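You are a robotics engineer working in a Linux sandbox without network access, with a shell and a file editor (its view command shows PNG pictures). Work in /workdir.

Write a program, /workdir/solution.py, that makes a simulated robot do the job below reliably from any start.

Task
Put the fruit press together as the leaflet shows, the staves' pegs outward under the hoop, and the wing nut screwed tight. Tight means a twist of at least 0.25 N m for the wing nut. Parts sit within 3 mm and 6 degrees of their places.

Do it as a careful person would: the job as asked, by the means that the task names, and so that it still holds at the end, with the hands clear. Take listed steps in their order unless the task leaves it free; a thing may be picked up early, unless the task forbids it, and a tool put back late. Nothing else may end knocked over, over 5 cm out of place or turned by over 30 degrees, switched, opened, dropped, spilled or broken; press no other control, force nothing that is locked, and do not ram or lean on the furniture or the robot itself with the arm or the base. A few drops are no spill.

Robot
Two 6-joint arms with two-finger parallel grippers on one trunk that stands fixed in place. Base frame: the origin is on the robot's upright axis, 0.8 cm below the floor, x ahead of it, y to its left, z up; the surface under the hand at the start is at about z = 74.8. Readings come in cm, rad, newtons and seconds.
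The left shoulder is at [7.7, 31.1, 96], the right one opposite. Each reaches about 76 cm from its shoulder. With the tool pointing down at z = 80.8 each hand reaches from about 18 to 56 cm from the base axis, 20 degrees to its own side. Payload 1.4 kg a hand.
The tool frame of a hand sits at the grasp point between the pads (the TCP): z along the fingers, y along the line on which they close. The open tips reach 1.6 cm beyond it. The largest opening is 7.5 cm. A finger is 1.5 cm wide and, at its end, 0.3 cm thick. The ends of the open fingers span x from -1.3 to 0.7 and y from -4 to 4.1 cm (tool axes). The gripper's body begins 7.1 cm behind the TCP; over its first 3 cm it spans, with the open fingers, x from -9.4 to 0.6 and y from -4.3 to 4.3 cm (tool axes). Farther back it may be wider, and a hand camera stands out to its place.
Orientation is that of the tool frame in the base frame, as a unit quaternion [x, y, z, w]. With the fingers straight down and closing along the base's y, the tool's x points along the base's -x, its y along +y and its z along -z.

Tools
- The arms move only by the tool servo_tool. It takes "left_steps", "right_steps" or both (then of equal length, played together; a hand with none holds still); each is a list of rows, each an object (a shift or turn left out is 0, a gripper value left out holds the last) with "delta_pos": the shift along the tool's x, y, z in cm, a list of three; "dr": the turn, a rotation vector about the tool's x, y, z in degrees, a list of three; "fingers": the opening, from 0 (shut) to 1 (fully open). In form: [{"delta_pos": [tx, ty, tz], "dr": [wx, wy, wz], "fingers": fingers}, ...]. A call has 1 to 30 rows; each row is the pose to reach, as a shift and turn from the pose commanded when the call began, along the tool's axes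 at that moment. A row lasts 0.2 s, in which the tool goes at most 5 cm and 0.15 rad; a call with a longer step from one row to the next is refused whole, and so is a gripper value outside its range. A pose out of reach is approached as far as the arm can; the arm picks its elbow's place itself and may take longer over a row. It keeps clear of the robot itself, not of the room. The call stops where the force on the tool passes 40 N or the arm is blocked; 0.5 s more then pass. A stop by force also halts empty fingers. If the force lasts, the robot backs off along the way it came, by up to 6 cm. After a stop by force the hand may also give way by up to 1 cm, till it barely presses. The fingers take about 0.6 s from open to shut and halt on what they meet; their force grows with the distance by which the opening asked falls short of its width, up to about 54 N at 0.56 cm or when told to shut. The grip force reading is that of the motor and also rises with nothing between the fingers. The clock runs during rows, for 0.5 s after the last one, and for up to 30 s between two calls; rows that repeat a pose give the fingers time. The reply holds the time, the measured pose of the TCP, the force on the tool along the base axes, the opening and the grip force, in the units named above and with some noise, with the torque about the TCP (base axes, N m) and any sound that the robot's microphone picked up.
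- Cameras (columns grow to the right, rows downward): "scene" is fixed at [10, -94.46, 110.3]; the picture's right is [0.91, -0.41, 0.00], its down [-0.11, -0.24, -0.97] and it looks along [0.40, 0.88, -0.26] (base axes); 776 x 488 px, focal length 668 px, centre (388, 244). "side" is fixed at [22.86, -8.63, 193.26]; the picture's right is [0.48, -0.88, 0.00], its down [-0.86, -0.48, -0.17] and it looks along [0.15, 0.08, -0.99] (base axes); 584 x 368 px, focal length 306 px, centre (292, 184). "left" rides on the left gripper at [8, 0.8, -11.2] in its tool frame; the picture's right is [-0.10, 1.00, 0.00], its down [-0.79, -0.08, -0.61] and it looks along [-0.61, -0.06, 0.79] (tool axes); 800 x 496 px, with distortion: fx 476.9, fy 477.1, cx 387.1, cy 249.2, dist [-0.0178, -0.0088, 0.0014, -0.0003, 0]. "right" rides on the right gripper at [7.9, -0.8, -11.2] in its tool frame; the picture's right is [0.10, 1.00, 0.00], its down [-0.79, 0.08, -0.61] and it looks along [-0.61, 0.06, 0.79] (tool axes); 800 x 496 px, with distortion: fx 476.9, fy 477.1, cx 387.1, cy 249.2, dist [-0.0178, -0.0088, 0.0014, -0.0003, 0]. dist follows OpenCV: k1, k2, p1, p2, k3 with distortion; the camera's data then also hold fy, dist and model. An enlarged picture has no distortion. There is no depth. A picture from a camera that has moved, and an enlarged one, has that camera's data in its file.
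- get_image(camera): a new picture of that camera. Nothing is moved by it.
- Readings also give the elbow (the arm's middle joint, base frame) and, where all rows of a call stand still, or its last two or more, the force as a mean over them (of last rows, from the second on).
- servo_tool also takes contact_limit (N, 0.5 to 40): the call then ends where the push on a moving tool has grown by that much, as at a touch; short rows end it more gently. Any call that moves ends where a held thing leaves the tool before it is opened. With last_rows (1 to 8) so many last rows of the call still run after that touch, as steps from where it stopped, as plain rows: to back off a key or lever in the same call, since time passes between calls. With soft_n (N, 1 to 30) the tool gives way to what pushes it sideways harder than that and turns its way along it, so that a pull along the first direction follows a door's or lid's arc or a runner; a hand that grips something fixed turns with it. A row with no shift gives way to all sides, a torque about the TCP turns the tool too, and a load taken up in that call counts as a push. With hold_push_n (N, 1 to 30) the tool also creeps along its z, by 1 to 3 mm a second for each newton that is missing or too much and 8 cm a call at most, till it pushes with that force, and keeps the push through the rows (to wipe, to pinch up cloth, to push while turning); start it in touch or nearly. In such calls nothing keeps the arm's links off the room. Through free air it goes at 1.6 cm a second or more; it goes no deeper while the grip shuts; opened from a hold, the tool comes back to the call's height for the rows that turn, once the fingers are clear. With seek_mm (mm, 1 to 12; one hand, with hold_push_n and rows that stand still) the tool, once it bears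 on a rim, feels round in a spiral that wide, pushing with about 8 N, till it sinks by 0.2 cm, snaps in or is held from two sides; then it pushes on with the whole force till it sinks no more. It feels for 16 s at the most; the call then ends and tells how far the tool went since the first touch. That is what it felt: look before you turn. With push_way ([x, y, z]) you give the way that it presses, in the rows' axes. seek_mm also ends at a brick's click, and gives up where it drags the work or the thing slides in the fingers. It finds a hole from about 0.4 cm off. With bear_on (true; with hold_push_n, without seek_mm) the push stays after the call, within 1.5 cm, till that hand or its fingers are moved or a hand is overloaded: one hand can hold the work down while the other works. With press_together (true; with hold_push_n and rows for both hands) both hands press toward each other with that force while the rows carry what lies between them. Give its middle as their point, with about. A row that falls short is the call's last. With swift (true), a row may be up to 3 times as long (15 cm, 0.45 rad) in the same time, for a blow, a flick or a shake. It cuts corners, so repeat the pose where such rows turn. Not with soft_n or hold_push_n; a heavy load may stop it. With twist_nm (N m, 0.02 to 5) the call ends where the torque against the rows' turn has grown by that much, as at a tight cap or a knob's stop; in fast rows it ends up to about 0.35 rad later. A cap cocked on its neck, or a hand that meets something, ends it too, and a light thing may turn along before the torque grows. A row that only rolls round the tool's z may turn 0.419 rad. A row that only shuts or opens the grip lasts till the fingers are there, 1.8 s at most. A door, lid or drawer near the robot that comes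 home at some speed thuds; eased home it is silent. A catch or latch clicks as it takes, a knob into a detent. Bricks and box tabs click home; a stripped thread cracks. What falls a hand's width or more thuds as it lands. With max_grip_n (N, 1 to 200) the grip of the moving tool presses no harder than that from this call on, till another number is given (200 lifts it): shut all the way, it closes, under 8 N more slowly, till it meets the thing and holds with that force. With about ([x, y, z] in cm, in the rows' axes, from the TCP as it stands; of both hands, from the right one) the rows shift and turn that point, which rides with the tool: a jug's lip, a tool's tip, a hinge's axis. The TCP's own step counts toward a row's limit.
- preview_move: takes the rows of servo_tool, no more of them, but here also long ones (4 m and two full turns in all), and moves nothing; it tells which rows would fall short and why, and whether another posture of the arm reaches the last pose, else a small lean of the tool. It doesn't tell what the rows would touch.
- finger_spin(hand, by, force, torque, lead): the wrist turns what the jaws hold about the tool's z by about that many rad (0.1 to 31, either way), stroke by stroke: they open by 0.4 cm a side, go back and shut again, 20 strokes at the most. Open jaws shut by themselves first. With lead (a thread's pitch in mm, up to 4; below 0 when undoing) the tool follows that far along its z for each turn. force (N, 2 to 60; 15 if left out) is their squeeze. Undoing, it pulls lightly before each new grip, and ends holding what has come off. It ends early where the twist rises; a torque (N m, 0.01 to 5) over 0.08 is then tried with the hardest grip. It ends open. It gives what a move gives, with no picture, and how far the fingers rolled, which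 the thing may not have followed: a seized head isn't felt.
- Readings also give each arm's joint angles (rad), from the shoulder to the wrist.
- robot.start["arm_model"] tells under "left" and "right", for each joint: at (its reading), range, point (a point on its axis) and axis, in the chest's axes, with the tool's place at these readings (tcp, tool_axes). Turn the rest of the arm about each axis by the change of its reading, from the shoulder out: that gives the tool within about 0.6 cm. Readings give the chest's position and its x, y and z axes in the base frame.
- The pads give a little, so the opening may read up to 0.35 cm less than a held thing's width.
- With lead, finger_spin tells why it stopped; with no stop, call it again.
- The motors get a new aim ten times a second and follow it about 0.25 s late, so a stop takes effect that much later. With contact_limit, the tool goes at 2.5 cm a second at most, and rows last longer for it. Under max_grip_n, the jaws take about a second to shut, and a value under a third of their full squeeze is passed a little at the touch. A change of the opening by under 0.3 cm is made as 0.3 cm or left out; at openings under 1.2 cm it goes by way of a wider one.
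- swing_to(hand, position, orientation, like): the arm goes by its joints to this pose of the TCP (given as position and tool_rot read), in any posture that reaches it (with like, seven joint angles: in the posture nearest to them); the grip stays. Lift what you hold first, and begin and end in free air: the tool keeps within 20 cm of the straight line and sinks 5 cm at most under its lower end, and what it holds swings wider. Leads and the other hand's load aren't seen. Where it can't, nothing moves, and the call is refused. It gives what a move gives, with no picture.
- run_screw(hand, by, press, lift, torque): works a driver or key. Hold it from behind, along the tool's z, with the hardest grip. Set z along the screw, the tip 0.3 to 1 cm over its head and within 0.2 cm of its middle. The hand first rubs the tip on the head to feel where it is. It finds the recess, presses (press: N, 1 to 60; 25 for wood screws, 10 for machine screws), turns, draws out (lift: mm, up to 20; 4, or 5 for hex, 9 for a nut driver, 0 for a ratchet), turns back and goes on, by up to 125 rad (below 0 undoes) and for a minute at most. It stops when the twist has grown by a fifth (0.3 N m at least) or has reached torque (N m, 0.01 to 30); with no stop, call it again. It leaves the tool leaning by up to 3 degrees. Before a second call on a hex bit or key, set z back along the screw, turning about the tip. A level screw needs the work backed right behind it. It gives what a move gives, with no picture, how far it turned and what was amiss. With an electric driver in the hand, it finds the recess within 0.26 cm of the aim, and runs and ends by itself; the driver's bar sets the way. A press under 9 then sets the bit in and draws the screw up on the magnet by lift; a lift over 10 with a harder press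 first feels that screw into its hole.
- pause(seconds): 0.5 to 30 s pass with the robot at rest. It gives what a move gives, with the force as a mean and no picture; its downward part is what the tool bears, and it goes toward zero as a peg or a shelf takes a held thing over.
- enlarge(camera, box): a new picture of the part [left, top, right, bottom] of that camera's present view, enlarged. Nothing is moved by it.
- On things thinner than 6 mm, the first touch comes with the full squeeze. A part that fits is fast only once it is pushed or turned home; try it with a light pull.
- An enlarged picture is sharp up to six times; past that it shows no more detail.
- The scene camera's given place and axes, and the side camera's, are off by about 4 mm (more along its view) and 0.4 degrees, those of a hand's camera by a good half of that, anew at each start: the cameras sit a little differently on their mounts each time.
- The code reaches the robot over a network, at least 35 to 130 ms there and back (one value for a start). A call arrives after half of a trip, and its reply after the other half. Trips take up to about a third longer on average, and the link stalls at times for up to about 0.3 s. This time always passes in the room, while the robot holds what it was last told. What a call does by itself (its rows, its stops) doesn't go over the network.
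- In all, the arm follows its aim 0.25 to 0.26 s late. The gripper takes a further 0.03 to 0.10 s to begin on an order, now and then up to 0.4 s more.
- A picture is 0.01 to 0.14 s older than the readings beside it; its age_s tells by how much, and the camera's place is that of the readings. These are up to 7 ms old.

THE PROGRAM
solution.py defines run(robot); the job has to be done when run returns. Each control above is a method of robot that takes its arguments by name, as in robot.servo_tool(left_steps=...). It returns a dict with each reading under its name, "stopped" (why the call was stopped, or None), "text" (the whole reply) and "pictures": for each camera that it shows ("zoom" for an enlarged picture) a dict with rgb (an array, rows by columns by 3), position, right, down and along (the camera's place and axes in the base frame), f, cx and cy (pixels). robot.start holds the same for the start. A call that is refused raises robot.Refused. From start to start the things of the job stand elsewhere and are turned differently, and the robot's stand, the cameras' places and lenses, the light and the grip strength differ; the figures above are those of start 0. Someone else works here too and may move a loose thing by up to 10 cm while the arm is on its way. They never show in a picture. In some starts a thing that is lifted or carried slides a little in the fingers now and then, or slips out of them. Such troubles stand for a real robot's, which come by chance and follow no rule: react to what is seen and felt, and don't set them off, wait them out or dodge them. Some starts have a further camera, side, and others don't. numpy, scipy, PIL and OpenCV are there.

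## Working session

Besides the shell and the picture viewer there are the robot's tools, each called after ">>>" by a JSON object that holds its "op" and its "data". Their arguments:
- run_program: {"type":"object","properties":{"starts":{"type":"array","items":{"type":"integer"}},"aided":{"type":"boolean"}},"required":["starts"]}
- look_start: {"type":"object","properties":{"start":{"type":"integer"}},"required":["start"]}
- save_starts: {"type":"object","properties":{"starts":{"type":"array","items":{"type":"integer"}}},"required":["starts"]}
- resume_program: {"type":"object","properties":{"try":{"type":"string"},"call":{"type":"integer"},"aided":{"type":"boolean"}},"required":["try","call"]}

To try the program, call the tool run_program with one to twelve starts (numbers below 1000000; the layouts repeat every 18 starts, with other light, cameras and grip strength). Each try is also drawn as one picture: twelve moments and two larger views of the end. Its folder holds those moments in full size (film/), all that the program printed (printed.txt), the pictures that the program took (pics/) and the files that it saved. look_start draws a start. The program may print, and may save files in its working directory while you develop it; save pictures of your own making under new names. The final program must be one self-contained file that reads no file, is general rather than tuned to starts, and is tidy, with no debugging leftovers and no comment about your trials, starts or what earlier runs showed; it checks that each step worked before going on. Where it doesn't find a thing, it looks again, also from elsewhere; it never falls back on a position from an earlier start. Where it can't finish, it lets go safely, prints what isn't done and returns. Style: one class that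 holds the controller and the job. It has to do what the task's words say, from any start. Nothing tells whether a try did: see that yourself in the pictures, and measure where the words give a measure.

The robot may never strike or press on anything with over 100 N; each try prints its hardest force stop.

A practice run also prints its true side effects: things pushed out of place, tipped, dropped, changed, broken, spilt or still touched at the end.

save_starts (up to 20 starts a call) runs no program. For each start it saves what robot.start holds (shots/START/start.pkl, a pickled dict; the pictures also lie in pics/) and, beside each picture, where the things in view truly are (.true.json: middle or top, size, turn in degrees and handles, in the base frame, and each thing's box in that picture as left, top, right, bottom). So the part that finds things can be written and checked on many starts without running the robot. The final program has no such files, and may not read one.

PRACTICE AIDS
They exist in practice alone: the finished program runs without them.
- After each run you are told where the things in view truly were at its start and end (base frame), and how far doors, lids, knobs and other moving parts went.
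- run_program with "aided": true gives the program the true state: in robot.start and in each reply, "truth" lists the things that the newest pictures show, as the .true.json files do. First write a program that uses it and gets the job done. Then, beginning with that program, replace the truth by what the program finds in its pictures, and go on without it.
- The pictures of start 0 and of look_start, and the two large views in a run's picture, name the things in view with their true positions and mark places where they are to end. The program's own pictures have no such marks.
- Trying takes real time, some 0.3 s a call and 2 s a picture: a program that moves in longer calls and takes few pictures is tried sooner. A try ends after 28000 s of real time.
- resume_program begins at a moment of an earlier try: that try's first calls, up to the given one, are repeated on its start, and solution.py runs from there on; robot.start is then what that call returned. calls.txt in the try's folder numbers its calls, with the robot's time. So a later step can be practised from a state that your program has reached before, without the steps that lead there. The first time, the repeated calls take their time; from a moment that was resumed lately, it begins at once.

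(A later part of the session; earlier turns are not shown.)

```bash
cd /workdir && cat src/d_vision.py src/e_arm.py
```

```text
# ---------------------------------------------------------------- pictures

# Per material: brightness, redness and blueness against the table's (logarithms), and their spread.
LOOKS = np.array([
    [[-0.20, 0.01, -0.01], [0.55, 0.05, 0.06]],
    [[-0.60, 1.18, 0.08], [0.55, 0.28, 0.08]],
    [[0.35, 0.26, 0.10], [0.55, 0.07, 0.08]],
    [[-0.70, 0.80, 0.11], [0.60, 0.40, 0.11]],
    [[-0.30, 0.18, 0.06], [0.70, 0.08, 0.08]],
    [[-0.85, 0.38, 0.02], [0.50, 0.20, 0.22]],
    [[-0.05, 0.54, -0.26], [0.60, 0.09, 0.11]],
    [[0.40, 0.41, -0.15], [0.65, 0.07, 0.08]],
    [[-0.35, 0.62, 0.02], [0.60, 0.12, 0.07]],
    [[-0.60, 0.25, 0.17], [0.55, 0.06, 0.08]],
    [[0.70, 0.28, 0.12], [0.60, 0.07, 0.08]]], np.float32)
TONE_AXES = np.array([[1 / 3, 1, 0], [1 / 3, -1, -1], [1 / 3, 0, 1]], np.float32)
GUESSES = np.vstack([np.zeros(6), np.random.default_rng(0).normal(size=(700, 6))])


def tones(colours):
    colours = colours.astype(np.float32)
    return (np.log(colours + 14) - 0.3 * np.log(280 - colours)) @ TONE_AXES


def likeness(tone, stuff):
    """How well tones, taken against the table's, suit a material, from 0 to 1."""
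    odd = (tone - LOOKS[stuff, 0]) / LOOKS[stuff, 1]
    return np.square(np.square(8 / (8 + np.einsum("...i,...i", odd, odd))))


def table_tone(image):
    """The tone of the green table top in a picture, or None where too little of it shows."""
    tone = tones(image[::4, ::4]).reshape(-1, 3)
    green = -tone[:, 1] - 0.7 * tone[:, 2]
    chosen = (green > max(0.17, 0.6 * np.percentile(green, 97))) & (tone[:, 1] < 0)
    return np.median(tone[chosen], axis=0) if chosen.mean() > 0.04 else None


def camera_pose(picture):
    axes = np.array([picture[key] for key in ("right", "down", "along")], float).T
    return pose(picture["position"], Rotation.from_matrix(axes).as_matrix())


def make_view(picture):
    """A picture, a little smoothed and without distortion."""
    image = np.ascontiguousarray(picture["rgb"])
    f, centre = picture["f"], np.array([picture["cx"], picture["cy"]]) - 0.5
    if picture.get("dist") is not None:
        lens = np.array([[f, 0, centre[0]], [0, picture.get("fy", f), centre[1]], [0, 0, 1]])
        ideal = np.array([[f, 0, centre[0]], [0, f, centre[1]], [0, 0, 1]])
        maps = cv2.initUndistortRectifyMap(lens, np.array(picture["dist"], float), None, ideal,
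                                           image.shape[1::-1], cv2.CV_32FC1)
        image = cv2.remap(image, *maps, cv2.INTER_CUBIC, borderMode=cv2.BORDER_REPLICATE)
    return SimpleNamespace(image=cv2.GaussianBlur(image, (0, 0), 0.7), f=f, centre=centre,
                           size=np.array(image.shape[1::-1]))


def altered(thing, **changes):
    return SimpleNamespace(**{**vars(thing), **changes})


def project(view, points):
    """Pixels and depths of points."""
    local = (points - view.pose[:3, 3]) @ view.pose[:3, :3]
    return view.centre + view.f * local[..., :2] / np.maximum(local[..., 2:], 0.1), local[..., 2]


def inside(view, pixels, margin=0):
    return ((pixels >= margin) & (pixels <= view.size - 1 - margin)).all(-1)


def pick_pixels(image, pixels):
    columns = np.clip(np.rint(pixels[..., 0]), 0, image.shape[1] - 1).astype(int)
    rows = np.clip(np.rint(pixels[..., 1]), 0, image.shape[0] - 1).astype(int)
    return image[rows, columns]


def on_level(view, pixels, height):
    """Where the rays through pixels meet a level plane."""
    flat = (np.asarray(pixels, float) - view.centre) / view.f
    rays = np.concatenate([flat, np.ones_like(flat[..., :1])], -1) @ view.pose[:3, :3].T
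    return view.pose[:3, 3] + rays * (height - view.pose[2, 3]) / np.minimum(rays[..., 2:], -1e-3)


def cropped(view, thing):
    """The part of a view, and of its drawing, around a thing."""
    pixels = project(view, apply(thing.pose, thing.kind.outline))[0]
    low = np.clip(pixels.min(0) - 30, 0, view.size - 10).astype(int)
    high = np.clip(pixels.max(0) + 30, low + 10, view.size).astype(int)
    window, drawing = np.s_[low[1]:high[1], low[0]:high[0]], view.drawing
    return altered(view, image=view.image[window], centre=view.centre - low, size=high - low,
                   drawing=altered(drawing, nearness=drawing.nearness[window],
                                   face_at=drawing.face_at[window]))


def blank(view):
    return SimpleNamespace(nearness=np.full(view.size[::-1], 1e-3, np.float32), owners=[0],
                           face_at=np.zeros(view.size[::-1], np.int16), stuffs=[TABLE], normals=[UP])


def render(view, things, under):
    """Adds things to a drawing: per pixel the nearness (1 / depth) and face, per face what it is."""
    nearness, face_at = under.nearness.copy(), under.face_at.copy()
    columns, rows = ((np.arange(n) - c).astype(np.float32) for n, c in zip(view.size, view.centre))
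    owners, stuffs, normals, first = [under.owners], [under.stuffs], [under.normals], len(under.owners)
    for thing in things:
        shape = thing.kind.shape
        pixels, depths = project(view, apply(thing.pose, shape.corners))
        if depths.max() < 1 or (pixels.max(0) < 0).any() or (pixels.min(0) > view.size).any():
            continue
        frame = inverse(view.pose) @ thing.pose
        outward = shape.normals @ frame[:3, :3].T
        offsets = (outward * apply(frame, shape.anchors)).sum(1)
        for k in np.flatnonzero(offsets < -1e-3):
            outline, depth = pixels[shape.faces[k]], depths[shape.faces[k]].tolist()
            left, top = np.maximum(outline.min(0), 0).astype(int)
            right, bottom = np.minimum(outline.max(0) + 2, view.size).astype(int)
            if left >= right or top >= bottom or min(depth) < 2:
                continue
            mask = np.zeros((bottom - top, right - left), np.uint8)
            cv2.fillPoly(mask, [np.rint((outline - (left, top)) * 16).astype(np.int32)], 1, shift=4)
            a, b, c = (outward[k] / offsets[k] / (view.f, view.f, 1)).tolist()
            plane = np.clip(a * columns[left:right] + c + b * rows[top:bottom, None],
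                            1 / max(depth), 1 / min(depth))
            window = np.s_[top:bottom, left:right]
            front = mask.view(bool) & (plane > nearness[window])
            np.copyto(nearness[window], plane, where=front)
            face_at[window][front] = first + k
        owners.append([id(thing)] * len(shape.faces))
        stuffs.append(shape.stuffs)
        normals.append(shape.normals @ thing.pose[:3, :3].T)
        first += len(shape.faces)
    return SimpleNamespace(nearness=nearness, face_at=face_at, owners=np.concatenate(owners),
                           stuffs=np.concatenate(stuffs), normals=np.concatenate(normals))


def visible_edges(view, drawing, thing):
    """The edge points of a thing that should show, with the materials on either side."""
    shape = thing.kind.shape
    eye = apply(inverse(thing.pose), view.pose[:3, 3])
    front = np.einsum("nij,nj->ni", shape.sides, eye - shape.points) > 0
    sharp = (shape.sides[:, 0] * shape.sides[:, 1]).sum(1) < 0.6
    chosen = np.flatnonzero((front[:, 0] != front[:, 1]) | (sharp & front.all(1)))
    points = shape.points[chosen]
    pixels, depths = project(view, apply(thing.pose, points))
    run = project(view, apply(thing.pose, points + 0.01 * shape.ways[chosen]))[0] - pixels
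    across = unit(run[:, ::-1] * (1, -1))
    keep = inside(view, pixels, 4) & (depths > 2) & (length(run) * depths / view.f > 0.002)
    beside = pixels[:, None] + np.array([-1.6, 1.6, -4, 4])[:, None] * across[:, None]
    faces = pick_pixels(drawing.face_at, beside)
    gaps = 1 / pick_pixels(drawing.nearness, beside) - depths[:, None]
    own = drawing.owners[faces] == id(thing)
    keep &= (gaps[:, :2].max(1) > -0.05 - 2 * depths / view.f) & own[:, :2].any(1)
    keep &= ~(~own & (gaps < -0.6)).any(1)
    stuffs, normals = drawing.stuffs[faces[:, :2]], drawing.normals[faces[:, :2]]
    keep &= (stuffs[:, 0] != stuffs[:, 1]) | ((normals[:, 0] * normals[:, 1]).sum(1) < 0.85)
    return SimpleNamespace(points=points[keep], across=across[keep], stuffs=stuffs[keep],
                           index=chosen[keep],  # DEV
                           own=own[keep, :2], share=keep.sum() / max(len(keep), 1))


def find_steps(view, edges, pixels, reach):
    """Across each edge point, within reach pixels: where the colour steps, and how aptly."""
    offsets = np.arange(-reach - 3, reach + 4)
    line = pixels[:, None] + offsets[:, None] * edges.across[:, None]
    along = (edges.across[:, ::-1] * (1, -1))[:, None]
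    values = sum(cv2.remap(view.image, (line + k * along).astype(np.float32), None, cv2.INTER_LINEAR,
                           borderMode=cv2.BORDER_REPLICATE) / np.float32(3) for k in (-1.5, 0, 1.5))
    tone, slope = tones(values) - view.table, length(values[:, 2:] - values[:, :-2])
    before, here, after = slope[:, 1:-3], slope[:, 2:-2], slope[:, 3:-1]
    contrast = here / (length(values[:, 3:-3]) + 40)
    vague = 0.1 + 0.4 * np.clip(np.abs(tone[..., 0] + 0.05) / 0.6 - 1.1, 0, 1)
    suits = [np.maximum(likeness(tone[:, window], edges.stuffs[:, [side]]) ** 0.6,
                        vague[:, window] + 0.17 * ~edges.own[:, [side]])
             for side, window in enumerate((np.s_[1:-5], np.s_[5:-1]))]
    worth = contrast ** 2 / (contrast ** 2 + 0.08 ** 2) * np.minimum(suits[0] * suits[1] * 2, 1)
    shift = 0.5 * (after - before) / np.maximum(2 * here - before - after, 1e-3)
    return offsets[3:-3] + np.clip(shift, -0.5, 0.5), worth * ((here >= before) & (here > after))


def fit_edges(view, frame, edges, doubt):
    """Fits the edges of a thing at frame, whose place against the camera has covariance doubt.

    Gives the step that the thing should take, what the picture alone says of it (an information
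    matrix and vector), and the share of the edges that were found.
    """
    points = apply(frame, edges.points)
    pixels, depths = project(view, points)
    inward = -((pixels - view.centre) * edges.across).sum(1)
    push = (np.c_[view.f * edges.across, inward] / depths[:, None]) @ view.pose[:3, :3].T
    slopes = np.c_[push, np.cross(points - frame[:3, 3], push)]
    grain = max(1.0, 0.035 * view.f / depths.mean())
    unsure = np.percentile(np.sqrt(((slopes @ doubt) * slopes).sum(1)), 90)
    reach = int(min(2.5 * unsure + 3 * grain + 1, 60))
    places, worth = find_steps(view, edges, pixels, reach)
    root, trust, step = np.linalg.cholesky(doubt), inverse(doubt), np.zeros(6)
    some, scale = np.arange(0, len(points), len(points) // 200 + 1), 1.2
    while scale * unsure > 1.5 * grain:
        blur = max(grain, scale * unsure / 4)
        field = ndimage.gaussian_filter1d(worth[some], blur, axis=1, mode="constant") * 2.5 * blur
        field = np.pad(field / (field + 0.5), ((0, 0), (1, 1)))
        tries = step + scale * GUESSES @ root.T
        cells = np.clip(tries @ slopes[some].T + reach + 1.5, 0, 2 * reach + 2).astype(int)
        merit = field[np.arange(len(some)), cells].mean(1) - 0.003 * ((tries @ trust) * tries).sum(1)
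        step, scale = tries[merit.argmax()], scale * 0.6
    for blur in np.array([2, 1.5, 1.2, 1, 1]) * grain:
        belief = worth * np.exp(-0.5 * ((places - (slopes @ step)[:, None]) / blur) ** 2)
        found = 1.25 * belief.max(1) / (belief.max(1) + 0.25)
        weighted = slopes.T * found / blur ** 2 / max(3, found.sum() / 80)
        information = weighted @ slopes
        pull = weighted @ places[np.arange(len(points)), belief.argmax(1)]
        step = np.linalg.solve(information + trust, pull)
    plain = np.where(edges.stuffs[:, 0] == edges.stuffs[:, 1], 0.25, 1)
    return SimpleNamespace(step=step, information=information, pull=pull,
                           found=found, miss=places[np.arange(len(points)), belief.argmax(1)], slopes=slopes,  # DEV
                           support=np.average(found, weights=plain), weight=edges.share * plain.mean())


def in_sight(view, points):
    """The pixels of points, and which of them nothing in the view's drawing hides."""
    pixels, depths = project(view, points)
    shown = inside(view, pixels) & (depths > 3)
    shown[shown] = pick_pixels(view.drawing.nearness, pixels[shown]) * depths[shown] < 1
    return pixels, shown


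def evidence(view, stuff):
    """At half size: how much a view speaks for a material, not the table or what is drawn."""
    tone = tones(view.image[::2, ::2]) - view.table
    drawn = view.drawing.stuffs[view.drawing.face_at[::2, ::2]]
    suits, known = likeness(tone, stuff), np.maximum(likeness(tone, TABLE), likeness(tone, drawn))
    return (suits - known) / (suits + known + 0.05)


# ---------------------------------------------------------------- searching

CELL = 0.6
CORNER, CELLS = np.array([12, -72, 0.3]), np.array([132, 240, 26])


def cell_of(points):
    cells = np.clip(np.rint((points - CORNER) / CELL), 0, CELLS - 1).astype(np.int32)
    return tuple(np.moveaxis(cells, -1, 0))


def table_top(views):
    """For each column of cells, how far it is inside the table's edges."""
    points = CORNER + CELL * np.moveaxis(np.indices((*CELLS[:2], 1)), 0, -1)[:, :, 0]
    green = np.zeros(CELLS[:2], bool)
    for view in views:
        pixels, shown = in_sight(view, points)
        green |= shown & (likeness(tones(pick_pixels(view.image, pixels)) - view.table, TABLE) > 0.4)
    patches = ndimage.label(ndimage.binary_opening(green, iterations=6))[0]
    largest = patches == np.bincount(patches.ravel(), patches.ravel() > 0).argmax()
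    top = cv2.fillConvexPoly(np.zeros(green.shape, np.uint8), cv2.convexHull(np.argwhere(largest.T)), 1)
    return CELL * (ndimage.distance_transform_edt(top) - ndimage.distance_transform_edt(1 - top))


def volume_of(stuff, views, region, top):
    """How much the views speak for a material in each cell over a region, up to a height."""
    points = CORNER + CELL * np.argwhere(region[..., None] & (np.arange(CELLS[2]) * CELL < top + 1))
    votes, counts = np.zeros((2, len(points)))
    for view in views:
        pixels, shown = in_sight(view, points)
        if not shown.any():
            continue
        slop = 0.15 * view.f / np.median(length(points[shown][::20] - view.pose[:3, 3]))
        picture = cv2.dilate(evidence(view, stuff), None, iterations=int(slop + 0.5))
        vote = pick_pixels(picture, pixels[shown] / 2)
        votes[shown] += np.minimum(vote, 2 * vote)
        counts += shown
        open_ = votes > -4.5
        points, votes, counts = points[open_], votes[open_], counts[open_]
    volume = np.full(CELLS, -1, np.float32)
    volume[cell_of(points)] = np.maximum(votes / (counts + 0.5), -1)
    return volume


def guesses_for(kind, volume, stances, count):
    """The poses at which a kind suits a volume best. A stance at height nan may be at any."""
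    some = spread_out(kind.outline, kind.size / 3.5 if kind.mass else 2)
    outline, outward, found = kind.outline[some], kind.outward[some], []
    good = np.argwhere(volume > max(volume.max() - 0.8, -0.5))
    good = CORNER + CELL * good[np.argsort(-volume[tuple(good.T)])]
< truncated lines 285-300 >
...ax()], stance[:3, :3])))
            scores[length(seeds - seeds[scores.argmax()]) < 1.5] = -9
    guesses = []
    for score, frame in sorted(found, key=lambda pair: -pair[0]):
        if score < 0.1 or len(guesses) == count:
            break
        distance, angle = apart(np.reshape(guesses, (-1, 1, 4, 4)), frame @ kind.twins)
        if (distance[:, 0] < 2).sum() < 3 and not ((distance < 2) & (angle < 0.6)).any():
            guesses.append(frame)
    return guesses


def best_views(thing, views, count):
    """The views that show most of a thing."""
    def worth(view):
        share = in_sight(view, apply(thing.pose, thing.kind.outline))[1].mean()
        return (share - 0.15) * min(view.f / apart(view.pose, thing.pose)[0], 12)
    return [view for view in sorted(views, key=worth)[:-count - 1:-1] if worth(view) > 0]


def try_out(kind, frame, views, spread):
    """Fits a guess to views. Its merit grows with all that the views confirm of it."""
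    guess = SimpleNamespace(kind=kind, pose=frame, merit=-1.0, support=0.0)
    wobble = np.diag([0.2] * 3 + [0.005] * 3) ** 2
    for scale in (1, 0.6, 0.3):
        doubt, results = spread @ spread.T * scale ** 2, [(0, 1e-3)]
        for view in (cropped(view, guess) for view in views):
            drawing = render(view, [guess], view.drawing)
            edges = visible_edges(view, drawing, guess)
            if len(edges.points) > 20:
                fit = fit_edges(view, guess.pose, edges, doubt + wobble)
                gain = doubt @ inverse(np.eye(6) + fit.information @ (doubt + wobble))
                guess.pose = nudged(guess.pose, gain @ fit.pull)
                doubt = doubt - gain @ fit.information @ doubt
                covered = drawing.face_at[::2, ::2] >= len(view.drawing.owners)
                colour = evidence(view, kind.stuff)[covered].sum() / (covered.sum() + 1)
                results.append((fit.support + 0.3 * min(colour - 0.3, 0), fit.weight))
        supports, weights = np.transpose(results)
        guess.support, guess.merit = np.average(supports, weights=weights), (supports - 0.35) @ weights
        if guess.support < 0.5 - 0.2 * scale:
            break
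    return guess


def try_around(kind, frame, views, spread):
    """The best of some fits that begin around a frame."""
    return max((try_out(kind, nudged(frame, spread @ step), views, 0.6 * spread)
                for step in GUESSES[:12]), key=lambda guess: guess.merit)


def overlaps(thing, other):
    """Tells whether a thing would lie in another one. The fixed things have hollows."""
    points = apply(inverse(other.pose) @ thing.pose, thing.kind.outline - 0.4 * thing.kind.outward)
    return (distance_to(other.kind.blocks, points) < 0).mean() > (0.02 if other.kind.mass else 0.3)


def turned_round(rests, size):
    return [turn(angle) @ rest for rest in rests for angle in circle(int(5 * min(size, 18)))]


# ---------------------------------------------------------------- arms

JOINTS = [0, 1, 3, 4, 5, 6]
FINGER_FRONT = 0.64
# Cuts through a finger: the tool's z, the x of the finger's back edge, and its thickness.
FINGER = np.array([(-6.3, -9.3, 2.23), (-5.6, -9.2, 2.42), (-4.6, -5.4, 2.06),
                   (-1.0, -2.79, 0.59), (1.2, -1.3, 0.24), (1.72, -0.61, 0.24)])
FULL_GAP = 7.5
HAND_CORNERS = np.array([(x, side * y, z, 1) for side in (-1, 1) for x, y, z in (
    (0.6, 0, 1.6), (-1, 0, 1.5), (0.6, 4.5, -5.8), (-9.4, 4.5, -5.6), (10, 1.5, -12))])
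TRUNK = (-10, 17), both(45), (-17.5, -10.5)


def make_chain(model):
    """The joints of an arm in the chest's axes, and the rods that stand for its links."""
    points, axes = np.array(model["point"])[JOINTS], unit(np.array(model["axis"])[JOINTS])
    tool = pose(model["tcp"], Rotation.from_matrix(np.array(model["tool_axes"]).T).as_matrix())
    twists = np.zeros((6, 4, 4))
    for twist, point, axis in zip(twists, points, axes):
        twist[:3, :3], twist[:3, 3] = crossing(axis), np.cross(point, axis)
    wrist = points[5] + axes[5] * (axes[5] @ (points[4] - points[5]))
    crook = points[2] + rot(-0.55 * axes[2]) @ unit(points[3] - points[2]) * 8
    rods = [(0, points[0] - UP * 4, points[1], 5.0), (1, points[1], points[2], 4.5),
            (2, points[2], crook, 4.5), (2, crook, points[3], 3.8),
            (3, points[3], points[4], 3.5), (3, wrist, 1.6 * points[4] - 0.6 * wrist, 3.6)]
    rods += [(5, apply(tool, start), apply(tool, end), radius) for start, end, radius in (
        ((-4.4, 0, -16), (-4.4, 0, -10), 3.6), ((-1, 0, -11.7), (7, 0, -11.7), 1.2),
        ((8.8, -0.8, -12.2), (8.8, 0.8, -12.2), 1.8))]
    return SimpleNamespace(points=points, axes=axes, tool=tool, twists=twists, wrist=wrist, rods=rods,
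                           at=np.array(model["at"])[JOINTS], limits=np.array(model["range"])[JOINTS])


def link_moves(chain, joints):
    """How each link has moved from where the chain has it; for any number of postures."""
    angles = (joints - chain.at)[..., None, None]
    moves = np.eye(4) + np.sin(angles) * chain.twists \
        + (1 - np.cos(angles)) * (chain.twists @ chain.twists)
    for k in range(1, 6):
        moves[..., k, :, :] = moves[..., k - 1, :, :] @ moves[..., k, :, :]
    return moves


def forward(chain, joints):
    return link_moves(chain, joints)[..., 5, :, :] @ chain.tool


def moved(moves, points):
    return np.einsum("...ij,...j->...i", moves[..., :3, :3], points) + moves[..., :3, 3]


def joint_lines(chain, moves):
    return moved(moves, chain.points), np.einsum("...ij,...j->...i", moves[..., :3, :3], chain.axes)


def jacobian(chain, joints):
    """The tool's step for a turn of each joint."""
    moves = link_moves(chain, joints)
    points, axes = joint_lines(chain, moves)
    return np.c_[np.cross(axes, apply(moves[5], chain.tool[:3, 3]) - points), axes].T


def weight_torques(chain, joints, weights=None):
    """Joint torques (N m) from weights (link, kg, point); by default from the arm's own."""
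    if weights is None:
        middles = (chain.points[1:] + chain.points[:-1]) / 2
        weights = [(1, 1.47, middles[1]), (2, 0.98, middles[2]), (3, 0.47, middles[3]),
                   (4, 0.4, chain.points[5]), (5, 0.7, apply(chain.tool, (-4.4, 0, -10)))]
    moves = link_moves(chain, joints)
    points, axes = joint_lines(chain, moves)
    return sum(-0.0981 * mass * (np.arange(6) <= link)
               * np.cross(axes, moved(moves[..., [link], :, :], point) - points)[..., 2]
               for link, mass, point in weights)


def angle_about(axis, start, end):
    """The angle about an axis that takes one vector to another."""
    along = (axis * start).sum(-1) * (axis * end).sum(-1)
    return np.arctan2((axis * np.cross(start, end)).sum(-1), (start * end).sum(-1) - along)


def turned(vectors, axis, angles):
    along = axis * (vectors @ axis)[..., None]
    return along + np.cos(angles)[..., None] * (vectors - along) \
        + np.sin(angles)[..., None] * np.cross(axis, vectors)


def backward(chain, tools):
    """The joint angles for any number of tool poses, whether within the limits or not."""
    points, axes, hinge = chain.points, chain.axes, chain.axes[1]
    move = tools @ inverse(chain.tool)
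    wrist = moved(move, chain.wrist) - points[0]
    swing = angle_about(axes[0], chain.wrist - points[0], wrist)
    wrist, fifth, sixth = (turned(vector, axes[0], -swing) for vector in (
        wrist, move[..., :3, :3] @ axes[4], move[..., :3, :3] @ axes[5]))
    across = unit(np.cross(hinge, sixth)) * np.sign(axes[4] @ np.cross(hinge, axes[5]))
    pitch = angle_about(hinge, axes[4], across)
    reach = wrist + points[0] - points[1] - turned(chain.wrist - points[3], hinge, pitch)
    upper, fore = points[2] - points[1], points[3] - points[2]
    cosine = (length(reach) ** 2 - upper @ upper - fore @ fore) / (2 * length(upper) * length(fore))
    elbow = np.arccos(np.clip(cosine, -1, 1)) - angle_about(hinge, upper, fore)
    shoulder = angle_about(hinge, upper + turned(fore, hinge, elbow), reach)
    return chain.at + np.stack([swing, shoulder, elbow, pitch - shoulder - elbow,
                                angle_about(across, turned(axes[5], hinge, pitch), sixth),
                                angle_about(sixth, across, fifth)], -1)


def slack(chain, joints):
    """How far postures are from the joints' limits, a straight elbow and the robot's body."""
    room = np.minimum(joints - chain.limits[:, 0], chain.limits[:, 1] - joints).min(-1)
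    room = np.minimum(room, np.minimum((joints[..., 2] - 0.5) / 2, 2.78 - joints[..., 2]))
    close = (room > 0) & (joints[..., 2] > 1.3)
    corners = (forward(chain, joints[close]) @ HAND_CORNERS.T).swapaxes(-1, -2)[..., :3]
    shoulder = distance_to([column(0, (-8, 8))], corners - chain.points[0])
    body = np.minimum(distance_to([block(*TRUNK)], corners) - 0.7, shoulder - 8)
    room[close] = np.minimum(room[close], body.min(-1) / 12)
    return room


def gripper_shape(gap, side):
    inner = gap / 2 + 0.06
    solids = [loft([[(back, k * inner, z), (FINGER_FRONT, k * inner, z),
                     (FINGER_FRONT, k * (inner + thick), z), (back, k * (inner + thick), z)]
                    for z, back, thick in FINGER], BLACK) for k in (-1, 1)]
    solids += [box((-9.4, 0.1), both(4.3), (-9, -7.6), BLACK),
               box((-0.6, FINGER_FRONT), (-side * (inner + 2), side * (3.39 - inner)),
                   (-7.1, -6.35), BLACK)]
    return make_shape(solids, 0.12)


def finger_balls():
    """Balls (x, y, z, radius) that fill a finger whose pad is at y = 0."""
    balls = []
    for z in (1.5, 1.1, 0.6, 0, -0.7, -1.5, -2.4, -3.5, -4.7, -6):
        back, thick = (np.interp(z, FINGER[:, 0], FINGER[:, k]) for k in (1, 2))
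        radius = thick / 2 + 0.03
        count = int((FINGER_FRONT - back) / (thick + 0.5)) + 2
        balls += [(x, radius, z, radius)
                  for x in np.linspace(back + 0.7 * radius, FINGER_FRONT - 0.7 * radius, count)]
    return np.array(balls)


FINGER_BALLS = finger_balls()
PALM_BALLS = [(x, y, -8.2, 1.7) for x in (-8.2, -4.4, -0.6) for y in (-3.2, -1.1, 1.1, 3.2)]


def arm_balls(chain, joints, gap, carried):
    """Middles and radii of balls that fill an arm, in the chest's axes, for a list of postures."""
    finger = FINGER_BALLS + (0, gap / 2, 0, 0)
    hand = np.vstack([finger, finger * (1, -1, 1, 1), PALM_BALLS])
    if carried is not None:
        hand = np.vstack([hand, np.pad(carried, ((0, 0), (0, 1)))])
    groups = [(5, apply(chain.tool, hand[:, :3]), hand[:, 3])]
    for link, start, end, radius in chain.rods[1:]:
        count = int(length(end - start) / radius) + 2
        groups.append((link, np.linspace(start, end, count), np.full(count, radius)))
    moves = link_moves(chain, joints).swapaxes(-1, -2)
    middles = [points @ moves[:, link, :3, :3] + moves[:, link, 3:, :3] for link, points, _ in groups]
    return np.concatenate(middles, 1), np.concatenate([radii for _, _, radii in groups])


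def along(path, stations):
    """Points of a path at fractional indices."""
    return np.stack([np.interp(stations, np.arange(len(path)), track) for track in path.T], -1)


def straight(frames):
    """Poses on straight lines through frames, without the first."""
    poses = []
    for start, end in zip(frames, frames[1:]):
        step = difference(end, start)
        count = int(length(step[:3]) / 1.5 + length(step[3:]) / 0.15) + 1
        poses += [nudged(start, step * (k + 1) / count) for k in range(count)]
    return np.array(poses)


def row_counts(tools):
    """How many rows the tool needs from each pose to the next."""
    distance, angle = apart(tools[..., 1:, :, :], tools[..., :-1, :, :])
    return np.maximum(distance / 4.5, angle / 0.14)


def paced(chain, commands, pace, rest):
    """Rows along commands that speed up to pace, slow down and then rest."""
    gone = np.r_[0, np.cumsum(row_counts(forward(chain, commands)) + 1e-9)]
    speeds = [1]
    while pace * sum(speeds) < gone[-1] or len(speeds) < 2:
        ramp = np.arange(1, len(speeds) + 2)
        speeds = np.minimum(np.minimum(ramp / 1.5, (ramp[::-1] - 0.5) / 3), 1)
    times = np.r_[np.cumsum(speeds) / sum(speeds), np.ones(rest)] * gone[-1]
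    return along(commands, np.interp(times, gone, np.arange(len(gone))))


# ---------------------------------------------------------------- the job

TABLE_HEIGHT = 74.3
FRICTION = np.array([0.009, 0.023, 0.015, 0.020, 0.009, 0.014])
STIFFNESS = np.array([80, 80, 80, 10, 10, 10])
PLAY = np.array([1, 1.5, 2, 3, 3, 3]) * 1e-3
FOUND = 0.5
HOVER = 4.5
CARRY_COST = 4
SHIFT = np.array([0.3, 0.3, 0.03, 0.005, 0.005, 0.05])
SLIDE = np.array([0.2, 0.02, 0.2, 0.003, 0.05, 0.003])
DROP = np.array([0.15, 0.15, 0.2, 0.03, 0.03, 0.03])


def seats_for(kind, frames, depth, entry=(0, 0, 0)):
    """Places in the pan. A part goes down so deep into its seat and comes from entry's side."""
    return [SimpleNamespace(kind=kind, local=frame, depth=depth, entry=entry) for frame in frames]


def round_spindle(count, position):
    return [turn(angle) @ pose(position) for angle in circle(count)]


LEAFLET_STEPS = [
    seats_for(PLATE, round_spindle(2, PLATE_MIDDLE + FLOOR * UP), 1.4, (0, 2.5, 1)),
    seats_for(BLOCK, round_spindle(2, (1.9, 0, 6.4)), 2.2, (2, 0, 1)),
    seats_for(DRILLED, [pose(10.2 * UP)], 6.6),
    seats_for(STAVE, round_spindle(8, (0, -5.84, 8)), 1.4, (0, -2.5, 1)),
    seats_for(HOOP, [pose(10.88 * UP)], 2.9),
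    seats_for(DISC, round_spindle(12, 12.6 * UP), 3.0)]
NUT_SEATS = seats_for(NUT, round_spindle(12, 15.75 * UP), 0.75)
NUT_HOME, FIRST_STROKE, NUT_TWIST = 14.7, 0.8, 0.7


def over(frame, entry=(0, 0, 0), height=HOVER):
    """A site: the way down to a pose, which may be entered from beside (in the part's axes)."""
    return np.array([raised(frame, height) @ pose(entry), raised(frame, height), frame])


def upright(thing):
    return (thing.pose @ thing.kind.twins)[:, 2, 2].max() > 0.95


def cheapest_chain(costs, starts, goals):
    """The cheapest carries, as (site, grip) for each taking and putting, with their total cost.

    costs is by site and grip; the first sites are the starts and the next ones the goals.
    """
    totals, layers, best = np.where(np.arange(len(costs)) < starts, 0, np.inf), [], (np.inf, [])
    for _ in range(4):
        taking = totals[:, None] + costs
        putting = taking.min(0) + costs + CARRY_COST
        layers.append((taking.argmin(0), putting.argmin(1)))
        totals = putting.min(1)
        site, steps = starts + totals[starts:starts + goals].argmin(), []
        if totals[site] < best[0]:
            best = totals[site], steps
            for sources, grips in reversed(layers):
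                steps[:0] = [(sources[grips[site]], grips[site]), (site, grips[site])]
                site = steps[0][0]
    return best


class Stuck(Exception):
    """The job can't go on."""


def among(thing, things):
    return any(thing is other for other in things)
```

```bash
cd /workdir && sed -n 280,302p src/d_vision.py; cat src/f_state.py src/g_motion.py
```

```text
    """The poses at which a kind suits a volume best. A stance at height nan may be at any."""
    some = spread_out(kind.outline, kind.size / 3.5 if kind.mass else 2)
    outline, outward, found = kind.outline[some], kind.outward[some], []
    good = np.argwhere(volume > max(volume.max() - 0.8, -0.5))
    good = CORNER + CELL * good[np.argsort(-volume[tuple(good.T)])]
    for stance in stances:
        inner, outer = ((outline + k * outward) @ stance[:3, :3].T for k in (-0.3, 1.4))
        seeds = good - inner[np.abs(inner[:, 2] - 1).argmin()]
        if np.isnan(stance[2, 3]):
            seeds = seeds[:600:2]
        else:
            seeds = seeds[np.abs(seeds[:, 2] - stance[2, 3]) <= CELL / 2][:3000]
            seeds[:, 2] = stance[2, 3]
            inner, outer = (points[np.abs(points[:, 2] + stance[2, 3] - 7) < 8]
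                            for points in (inner, outer))
        scores = volume[cell_of(seeds[:, None] + inner[:8])].mean(1)
        seeds = seeds[np.argsort(-scores)[:60 + len(seeds) // 3]]
        scores = volume[cell_of(seeds[:, None] + inner)].mean(1) \
            - 0.6 * volume[cell_of(seeds[:, None] + outer)].mean(1)
        for _ in range(min(count, len(seeds))):
            found.append((scores.max(), pose(seeds[scores.argmax()], stance[:3, :3])))
            scores[length(seeds - seeds[scores.argmax()]) < 1.5] = -9
    guesses = []
class Press:
    """The controller and the job."""

    # ------------------------------------------------------------ what is known

    def __init__(self, robot):
        self.robot, self.reply = robot, robot.start
        self.chance = np.random.default_rng(0)
        self.nodes, self.things, self.cameras = [], [], {}
        self.doubt = np.zeros((0, 0))
        self.chest = pose(robot.start["chest position"], np.array(robot.start["chest axes"]).T)
        self.arms = [self.make_arm("left", -1), self.make_arm("right", 1)]
        for name, picture in robot.start["pictures"].items():
            if name not in self.cameras:
                self.cameras[name] = self.add(raised(camera_pose(picture), -TABLE_HEIGHT), None,
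                                              [0.6] * 3 + [0.008] * 3)
        heights = [node.slot.start + 2 for node in self.nodes
                   if node.parent is None and node.local.ndim == 2]
        self.doubt[np.ix_(heights, heights)] += 0.8 ** 2
        self.trunk = SimpleNamespace(pose=self.arms[0].base.local, kind=make_kind(
            "trunk", BLACK, [box(*TRUNK, BLACK)], [block(*TRUNK)], spacing=5))
        self.table_tones = dict.fromkeys(self.cameras, np.array([2.96, -0.15, -0.23], np.float32))
        for kind in [PAN, RACK, LEAFLET, DRILLED, HOOP, DISC, NUT] + [PLATE, BLOCK] * 2 + [STAVE] * 8:
            self.things.append(self.add(np.eye(4), None, np.ones(6), kind=kind, lost=True, fit=None,
                                        unseen=0, fumbled=0))
        self.pan, self.table = self.things[0], np.zeros(CELLS[:2])
        self.middle = (CORNER + CELL * CELLS / 2) * (1, 1, 0)
        self.read(robot.start)

    def make_arm(self, name, side):
        """An arm, with the ways in which it may truly stand otherwise than it reads."""
        start = self.robot.start
        chain = make_chain(start["arm_model"][name])
        arm = SimpleNamespace(
            name=name, side=side, chain=chain, joints=chain.at, command=chain.at, in_step=True,
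            gap=-1.0, load=None, links=[], force=np.zeros(3), friction=np.outer((-1, 1), FRICTION),
            base=self.add(raised(self.chest, -TABLE_HEIGHT), None, [0.8, 0.5, 0.5, 0.008, 0.015, 0.008]),
            offsets=self.add(np.zeros(6), None, [0.012] * 3 + [0.045] * 3),
            flex=self.add(np.array([0, 0.04, 0.1, 0.4, 0.5, 0]) * DEG, None,
                          np.array([0.001, 0.04, 0.08, 0.3, 0.4, 0.1]) * DEG),
            play=self.add(np.zeros(6), None, PLAY))
        for link, begin, end, radius in chain.rods:
            span = -0.8 * radius, length(end - begin) + 0.8 * radius
            kind = make_kind("link", BLACK, [lathe([(radius, z) for z in span], 8, BLACK)],
                             [column(radius, span)], spacing=3)
            arm.links.append(SimpleNamespace(kind=kind, link=link,
                                             local=facing(begin, end - begin, (0.3, 0.5, 0.8))))
        mount = inverse(self.reading(start, name)) @ camera_pose(start["pictures"][name])
        arm.camera = self.cameras[name] = self.add(mount, arm, [0.2] * 3 + [0.004] * 3)
        return arm

    def add(self, local, parent, spread, **more):
        """Adds six unknowns to the filter: a pose against a parent, or a plain vector."""
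        first = len(self.doubt)
        node = SimpleNamespace(local=local, parent=parent, slot=slice(first, first + 6), **more)
        self.nodes.append(node)
        self.doubt = np.pad(self.doubt, (0, 6))
        self.loosen(node, spread)
        return node

    def loosen(self, node, spread, about=None):
        """Allows that a node has moved by about so much; it turns about a point of its parent."""
        shifts = np.diag(spread) if about is None else lever(node.local[:3, 3] - about) * spread
        self.doubt[node.slot, node.slot] += shifts @ shifts.T

    def attach(self, thing, parent, frame, spread):
        """Starts afresh on a thing: it is at frame and moves with parent."""
        self.doubt[thing.slot], self.doubt[:, thing.slot] = 0, 0
        thing.parent, thing.unseen = parent, 0
        thing.local = frame if parent is None else inverse(parent.pose) @ frame
        self.loosen(thing, spread)
        self.locate(thing)

    def locate(self, node):
        """Works out a node's pose, and how that depends on the unknowns."""
        frame, node.slopes = np.eye(4), np.zeros((6, len(self.doubt)))
        if node.parent is not None:
            frame = node.parent.pose
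            node.slopes = lever(frame[:3, :3] @ node.local[:3, 3]) @ node.parent.slopes
        node.slopes[:, node.slot] = np.kron(np.eye(2), frame[:3, :3])
        node.pose = frame @ node.local

    def bend(self, arm, joints):
        """By how much the joints truly stand beyond their readings."""
        return arm.offsets.local + arm.play.local + arm.flex.local * weight_torques(arm.chain, joints)

    def refresh(self):
        for arm in self.arms:
            self.locate(arm.base)
            base, joints = arm.base.pose, arm.joints + self.bend(arm, arm.joints)
            moves = base @ link_moves(arm.chain, joints)
            arm.pose = moves[5] @ arm.chain.tool
            for link in arm.links:
                link.pose = moves[link.link] @ link.local
            by_joint = np.kron(np.eye(2), base[:3, :3]) @ jacobian(arm.chain, joints)
            arm.slopes = lever(arm.pose[:3, 3] - base[:3, 3]) @ arm.base.slopes
            arm.slopes[:, arm.offsets.slot] = arm.slopes[:, arm.play.slot] = by_joint
            arm.slopes[:, arm.flex.slot] = by_joint * weight_torques(arm.chain, arm.joints)
        for node in [*self.cameras.values(), *self.things]:
            self.locate(node)

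    @staticmethod
    def reading(reply, name):
        return pose(reply[name + "_position"],
                    Rotation.from_quat(reply[name + "_tool_rot"]).as_matrix())

    def read(self, reply):
        """Takes over the readings of a reply."""
        self.reply = reply
        for arm in self.arms:
            joints = backward(arm.chain, inverse(self.chest) @ self.reading(reply, arm.name))
            kept, arm.joints = np.exp(-np.abs(joints - arm.joints).max() / 0.6), joints
            arm.play.local = arm.play.local * kept
            self.doubt[arm.play.slot] *= kept
            self.doubt[:, arm.play.slot] *= kept
            self.loosen(arm.play, PLAY * np.sqrt(1 - kept ** 2))
            if abs(reply[arm.name + "_width"] - arm.gap) > 0.015:
                arm.gap = reply[arm.name + "_width"]
                arm.kind = SimpleNamespace(shape=gripper_shape(arm.gap, arm.side), size=15,
                                           blocks=[block((-9.4, 0.7), both(6), (-9, 1.7))])
        self.refresh()

    def of_kind(self, kind):
        return [thing for thing in self.things if thing.kind is kind]

    def known(self):
        """The things whose places are known."""
        return [thing for thing in self.things
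                if not thing.lost and not (thing.parent is self.pan and self.pan.lost)]

    def scenery(self, *left_out):
        """All that may stand in the way, the robot included."""
        things = self.known() + [self.trunk]
        things += [body for arm in self.arms if not among(arm, left_out) for body in [arm] + arm.links]
        return [thing for thing in things if not among(thing, left_out)]

    # ------------------------------------------------------------ seeing

    def in_front_of(self, camera, *left_out):
        return self.scenery(camera.parent, *left_out) + [camera.parent] * bool(camera.parent)

    def view_of(self, name, picture):
        view = make_view(picture)
        tone = table_tone(view.image)
        if tone is not None:
            self.table_tones[name] = tone
        return self.posed(altered(view, camera=self.cameras[name], table=self.table_tones[name],
                                  reply=self.reply))

    def posed(self, view):
        """Notes in a view where its camera and the robot's links are."""
        view.pose = view.camera.pose
        view.robot = [altered(body) for body in self.in_front_of(view.camera, *self.things)]
        return view

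    def picture(self, name):
        return self.view_of(name, self.robot.get_image(camera=name)["pictures"][name])

    def close_up(self, name, point, height):
        """An enlarged view, some cm high, about a point; None where the camera can't see that."""
        whole = self.robot.start["pictures"][name]
        size = np.array(whole["rgb"].shape[1::-1])
        lens = SimpleNamespace(pose=self.cameras[name].pose, f=whole["f"], size=size,
                               centre=np.array([whole["cx"], whole["cy"]]))
        pixel, depth = project(lens, point)
        if depth < 5 or not inside(lens, pixel):
            return None
        half = size * np.clip(height * lens.f / depth / size[1], 1 / 6, 0.9) / 2
        middle = np.clip(pixel, half, size - half)
        window = np.rint(np.r_[middle - half, middle + half]).astype(int).tolist()
        return self.view_of(name, self.robot.enlarge(camera=name, box=window)["pictures"]["zoom"])

    def draw(self, view, *left_out):
        view.pose = view.camera.pose
        return render(view, self.in_front_of(view.camera, *left_out), blank(view))

    def against(self, thing, camera):
        """The doubt about a thing's pose against a camera, and how it is tied to the unknowns."""
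        slopes = thing.slopes - lever(thing.pose[:3, 3] - camera.pose[:3, 3]) @ camera.slopes
        return slopes @ self.doubt @ slopes.T + np.diag([1e-4] * 3 + [1e-7] * 3), self.doubt @ slopes.T

    def match(self, view, thing, edges):
        """Fits a thing's edges in a view, as far off as the filter allows."""
        view.pose = view.camera.pose
        doubt, ties = self.against(thing, view.camera)
        return altered(fit_edges(view, thing.pose, edges, doubt), doubt=doubt, ties=ties)

    def learn(self, fit):
        """The filter's update for a fit."""
        gain = fit.ties @ inverse(np.eye(6) + fit.information @ fit.doubt)
        change, settled = gain @ fit.pull, gain @ fit.information @ fit.ties.T
        self.doubt -= (settled + settled.T) / 2
        for node in self.nodes:
            step = change[node.slot]
            node.local = nudged(node.local, step) if node.local.ndim == 2 else node.local + step
        self.refresh()

    def observe(self, view, last=None):
        """Learns from all that shows in a view. Each thing gets its fit, or None if it is hidden."""
        for rough in (True, True, False):
            drawing, fits = self.draw(view), []
            shown = [(thing, visible_edges(view, drawing, thing)) for thing in self.known()]
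            shown.sort(key=lambda pair: (pair[0] is last, -len(pair[1].points)))
            before = self.doubt.copy()
            for thing, edges in shown:
                thing.fit = self.match(view, thing, edges) if len(edges.points) > 20 else None
                if thing.fit and thing.fit.support > FOUND:
                    self.learn(thing.fit)
                    fits.append(length(thing.fit.step[:3]) + 4 * length(thing.fit.step[3:]))
            if not rough or max(fits, default=0) < 0.5:
                break
            self.doubt += 0.15 * (before - self.doubt)
        for thing, _ in shown:
            if thing.fit and thing.fit.weight > 0.15:
                thing.unseen = thing.unseen + 1 if thing.fit.support < 0.3 else 0
        self.posed(view)
        self.note("   fits", [(t.kind.name[:3], round(float(t.fit.support), 2), round(float(t.fit.weight), 2)) for t, _ in shown if t.fit and t.parent is None and (t is self.pan or t.fit.support < 0.5)], level=3)  # DEV
        self.debug(view)  # DEV

    # ------------------------------------------------------------ moving

    def postures(self, arm, tools):
        """The joint readings at which the tool truly has these poses."""
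        joints = backward(arm.chain, inverse(arm.base.pose) @ tools)
        return joints - self.bend(arm, joints - arm.offsets.local)

    def tools(self, arm, joints):
        return arm.base.pose @ forward(arm.chain, joints + self.bend(arm, joints))

    def clearance(self, arm, joints, gap, obstacles, carried=None):
        """For each posture, the room around the arm and what it carries (points in tool axes)."""
        middles, radii = arm_balls(arm.chain, joints + self.bend(arm, joints), gap, carried)
        middles = apply(arm.base.pose, middles)
        distances = middles[..., 2] + 0.4
        low, high = middles.min((0, 1)), middles.max((0, 1))
        for thing in obstacles:
            origin, reach = thing.pose[:3, 3], thing.kind.size + 4
            if length(np.clip(origin, low, high) - origin) < reach + 4:
                near = length(middles - origin) < reach + radii
                if near.any():
                    distances[near] = np.minimum(distances[near], distance_to(
                        thing.kind.blocks, apply(inverse(thing.pose), middles[near])))
        return (distances - radii).min(1)

    def room(self, arm, joints):
        """The clearance of an arm as it now is, with its load, at these postures."""
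        carried = apply(arm.load.local, arm.load.kind.outline) if arm.load else None
        return self.clearance(arm, joints, arm.gap, self.scenery(arm, arm.load), carried)

    def play(self, arm, commands, gap=None, **options):
        """Sends joint commands as rows. Tells whether the arm did them all."""
        for first in range(0, len(commands), 20):
            chunk = commands[first:first + 20]
            rows = [{"delta_pos": step[:3, 3].tolist(), "dr": (rotvec(step[:3, :3]) / DEG).tolist()}
                    for step in inverse(forward(arm.chain, arm.command)) @ forward(arm.chain, chunk)]
            if gap is not None:
                rows[0]["fingers"] = float(np.clip(gap / FULL_GAP, 0, 1))
            self.read(self.robot.servo_tool(**{arm.name + "_steps": rows}, **options))
            arm.command = chunk[-1]
            self.trace(arm, chunk)  # DEV
            if self.reply["stopped"] or "out of reach" in self.reply["text"]:
                self.note("STOPPED", self.reply["stopped"], [l for l in self.reply["text"].splitlines() if "reach" in l], arm.joints.round(2), level=0)  # DEV
                lead = np.clip(arm.command - arm.joints, *arm.friction)
                arm.in_step = "now the measured" in self.reply["text"]
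                arm.command = arm.joints + lead * (not self.reply["stopped"])
                return False
        return True

    def sag(self, arm, joints):
        """What the command has to add so that the arm bears its load and exerts its force."""
        torques = np.zeros_like(joints) + 0.01 * arm.force @ jacobian(arm.chain, arm.joints)[:3]
        if arm.load:
            weight = 5, arm.load.kind.mass, apply(arm.chain.tool, arm.load.local[:3, 3])
            torques -= weight_torques(arm.chain, joints, [weight])
        return torques / STIFFNESS

    def follow(self, arm, path, pace=1.0, rest=2, free=True, **options):
        """Goes through postures, with each joint's command ahead by its friction.

        The friction is learnt from where moves through free air end.
        """
        self.get_in_step(arm)
        path = np.vstack([arm.joints, path])
        fine = along(path, np.linspace(0, len(path) - 1, 24 * len(path)))
        sag = self.sag(arm, fine)
        leads = [np.clip(arm.command - arm.joints - sag[0], *arm.friction)]
        for step in np.diff(fine, axis=0):
            leads.append(np.clip(leads[-1] + 15 * step, *arm.friction))
        commands = np.vstack([arm.command, fine + sag + leads])
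        commands = np.clip(commands, *(arm.chain.limits + (0.005, -0.005)).T)
        done = self.play(arm, paced(arm.chain, commands, pace, rest), **options)
        if done and free and rest:
            arm.friction += 0.2 * (leads[-1] == arm.friction) * np.clip(fine[-1] - arm.joints, -0.01, 0.01)
        self.note("   follow", arm.name, ((arm.joints - fine[-1]) * 1000).round(0), (leads[-1] * 1000).round(0), (arm.pose - self.tools(arm, fine[-1]))[:3, 3].round(2), level=3)  # DEV
        return done

    def line(self, arm, *tools):
        """The postures along straight lines from where the tool is through these poses."""
        return self.postures(arm, straight([arm.pose, *tools]))

    def get_in_step(self, arm):
        """After a stop the commanded pose isn't known; a swing in free air sets it anew."""
        if not arm.in_step:
            joints = arm.joints + self.sag(arm, arm.joints)
            target = self.chest @ forward(arm.chain, joints)
            try:
                self.read(self.robot.swing_to(
                    hand=arm.name, position=target[:3, 3].tolist(),
                    orientation=Rotation.from_matrix(target[:3, :3]).as_quat().tolist(),
                    like=self.reply[arm.name + "_joint angles"]))
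            except self.robot.Refused as error:
                self.note("swing refused", error)  # DEV
                return
            arm.command, arm.in_step = joints, not self.reply["stopped"]

    def route(self, arm, goal):
        """A short path to a posture that keeps well clear of everything, or None."""
        ends = np.array([arm.joints, goal])
        low, high = (arm.chain.limits + (0.05, -0.05)).T
        rooms, places = self.room(arm, ends), forward(arm.chain, ends)
        lifts = [backward(arm.chain, np.array([raised(place, h) for h in (0, 4, 8, 13, 20)]))
                 for place in places]
        vias = np.array(list(itertools.product(*lifts)))
        stations = np.concatenate([np.linspace(k, k + 1, n, endpoint=False)
                                   for k, n in enumerate((7, 16, 7))])
        for noise in (None, 0, 0.25, 0.2, 0.12, 0.3, 0.12, 0.06):
            if noise:
                vias = best[1:3] + noise * self.chance.normal(size=(30, 2, 6)) * self.chance.random((30, 2, 1))
                vias[0] = best[1:3]
            paths = np.array([[ends[0], *np.clip(pair, np.maximum(low, (-9, -9, 0.6, -9, 0, -9)), high), goal]
                              for pair in (vias[:1] if noise is None else vias)])
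            joints = np.array([along(path, stations) for path in paths])
            room = self.room(arm, joints.reshape(-1, 6)).reshape(len(paths), -1)
            tools = forward(arm.chain, joints)
            distance, angle = apart(tools[:, :, None], places)
            wanted = np.minimum((0.8 * rooms + 0.15 * (distance + 10 * angle)).min(2), 3)
            lack = np.maximum(wanted - room, 0).max(1)
            choice = np.argmin(row_counts(tools).sum(1) + 15 * lack + 30 * lack ** 2)
            best = paths[choice]
            if lack[choice] < (0.01 if noise is None else 0.3):
                break
        self.note("   route", noise, lack[choice].round(2), room[choice].min().round(2), rooms.round(1), level=3)  # DEV
        return best[1:] if room[choice].min() > min(rooms.min() - 0.3, 0.8) else None

    def travel(self, arm, goal, **options):
        path = self.route(arm, goal)
        return path is not None and self.follow(arm, path, **options)

    def set_gap(self, arm, gap, rows=3, **options):
        return self.play(arm, np.tile(arm.command, (rows, 1)), gap, **options)

    def relax(self, arm):
        """Takes the strain off an arm, so that it doesn't spring when it lets go."""
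        self.play(arm, paced(arm.chain, np.array([arm.command, arm.joints]), 0.5, 0))

    def foot(self, arm):
        """The point at the table's level about which an arm swings."""
        return apply(arm.base.pose, arm.chain.points[0]) * (1, 1, 0)

    def nearer_arm(self, frame):
        return min(self.arms, key=lambda arm: length(frame[:3, 3] - self.foot(arm)))

    def other(self, arm):
        return self.arms[arm is self.arms[0]]

    def viewpoints(self, arm, point, distances):
        """Postures in which the hand's camera sees a point past the fingers, and their costs."""
        tools = np.array([pose(point) @ turn(azimuth) @ turn(np.pi - slant, X) @ pose(-UP * distance)
                          for azimuth in circle(16) for slant in (0.2, 0.45, 0.7, 0.95)
                          for distance in distances])
        tools = (tools[:, None] @ np.array([turn(roll) for roll in circle(16)])
                 @ turn(-0.27, X) @ inverse(arm.camera.local)).reshape(-1, 4, 4)
        joints = self.postures(arm, tools)
        good = (slack(arm.chain, joints) > 0.08) & (tools[:, 2, 3] > 19) & (tools[:, 0, 3] > 24)
        good &= (joints[:, 1] > -0.9) & (joints[:, 2] < 2.5) & (tools[:, 1, 3] * -arm.side < 58)
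        return joints[good], 3 * (1 + tools[good, 2, 2]) + 0.04 * length(tools[good, :3, 3] - point)

    def go_to_best(self, arm, joints, costs, **options):
        """Travels to the cheapest of some postures that has room."""
        joints = joints[np.argsort(costs)[:60]]
        return len(joints) and any(self.travel(arm, goal, **options)
                                   for goal in joints[self.room(arm, joints) > 3][:3])

    def park(self, arm):
        """Takes an arm aside and up, with its camera on the pan."""
        joints, _ = self.viewpoints(arm, apply(self.pan.pose, 8 * UP), (45, 53, 61))
        home = np.array([30, -44 * arm.side, 34])
        costs = length(self.tools(arm, joints)[:, :3, 3] - home) + 4 * np.abs(joints[:, 5])
        if length(joints[costs < costs.min() + 5] - arm.joints).min() > 0.1:
            self.go_to_best(arm, joints, costs, rest=0)

    def look(self, arm, point, earlier=(), distance=33):
        """A view of a point by a hand's camera, from another posture than the earlier ones."""
        joints, costs = self.viewpoints(arm, point, (distance, distance + 6, distance + 12))
        costs += 0.6 * length(joints - arm.joints)
        for posture in earlier:
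            costs += 3 * np.exp(-length(joints - posture) ** 2)
        self.go_to_best(arm, joints, costs, gap=None if arm.load else FULL_GAP)
        return self.picture(arm.name)
```

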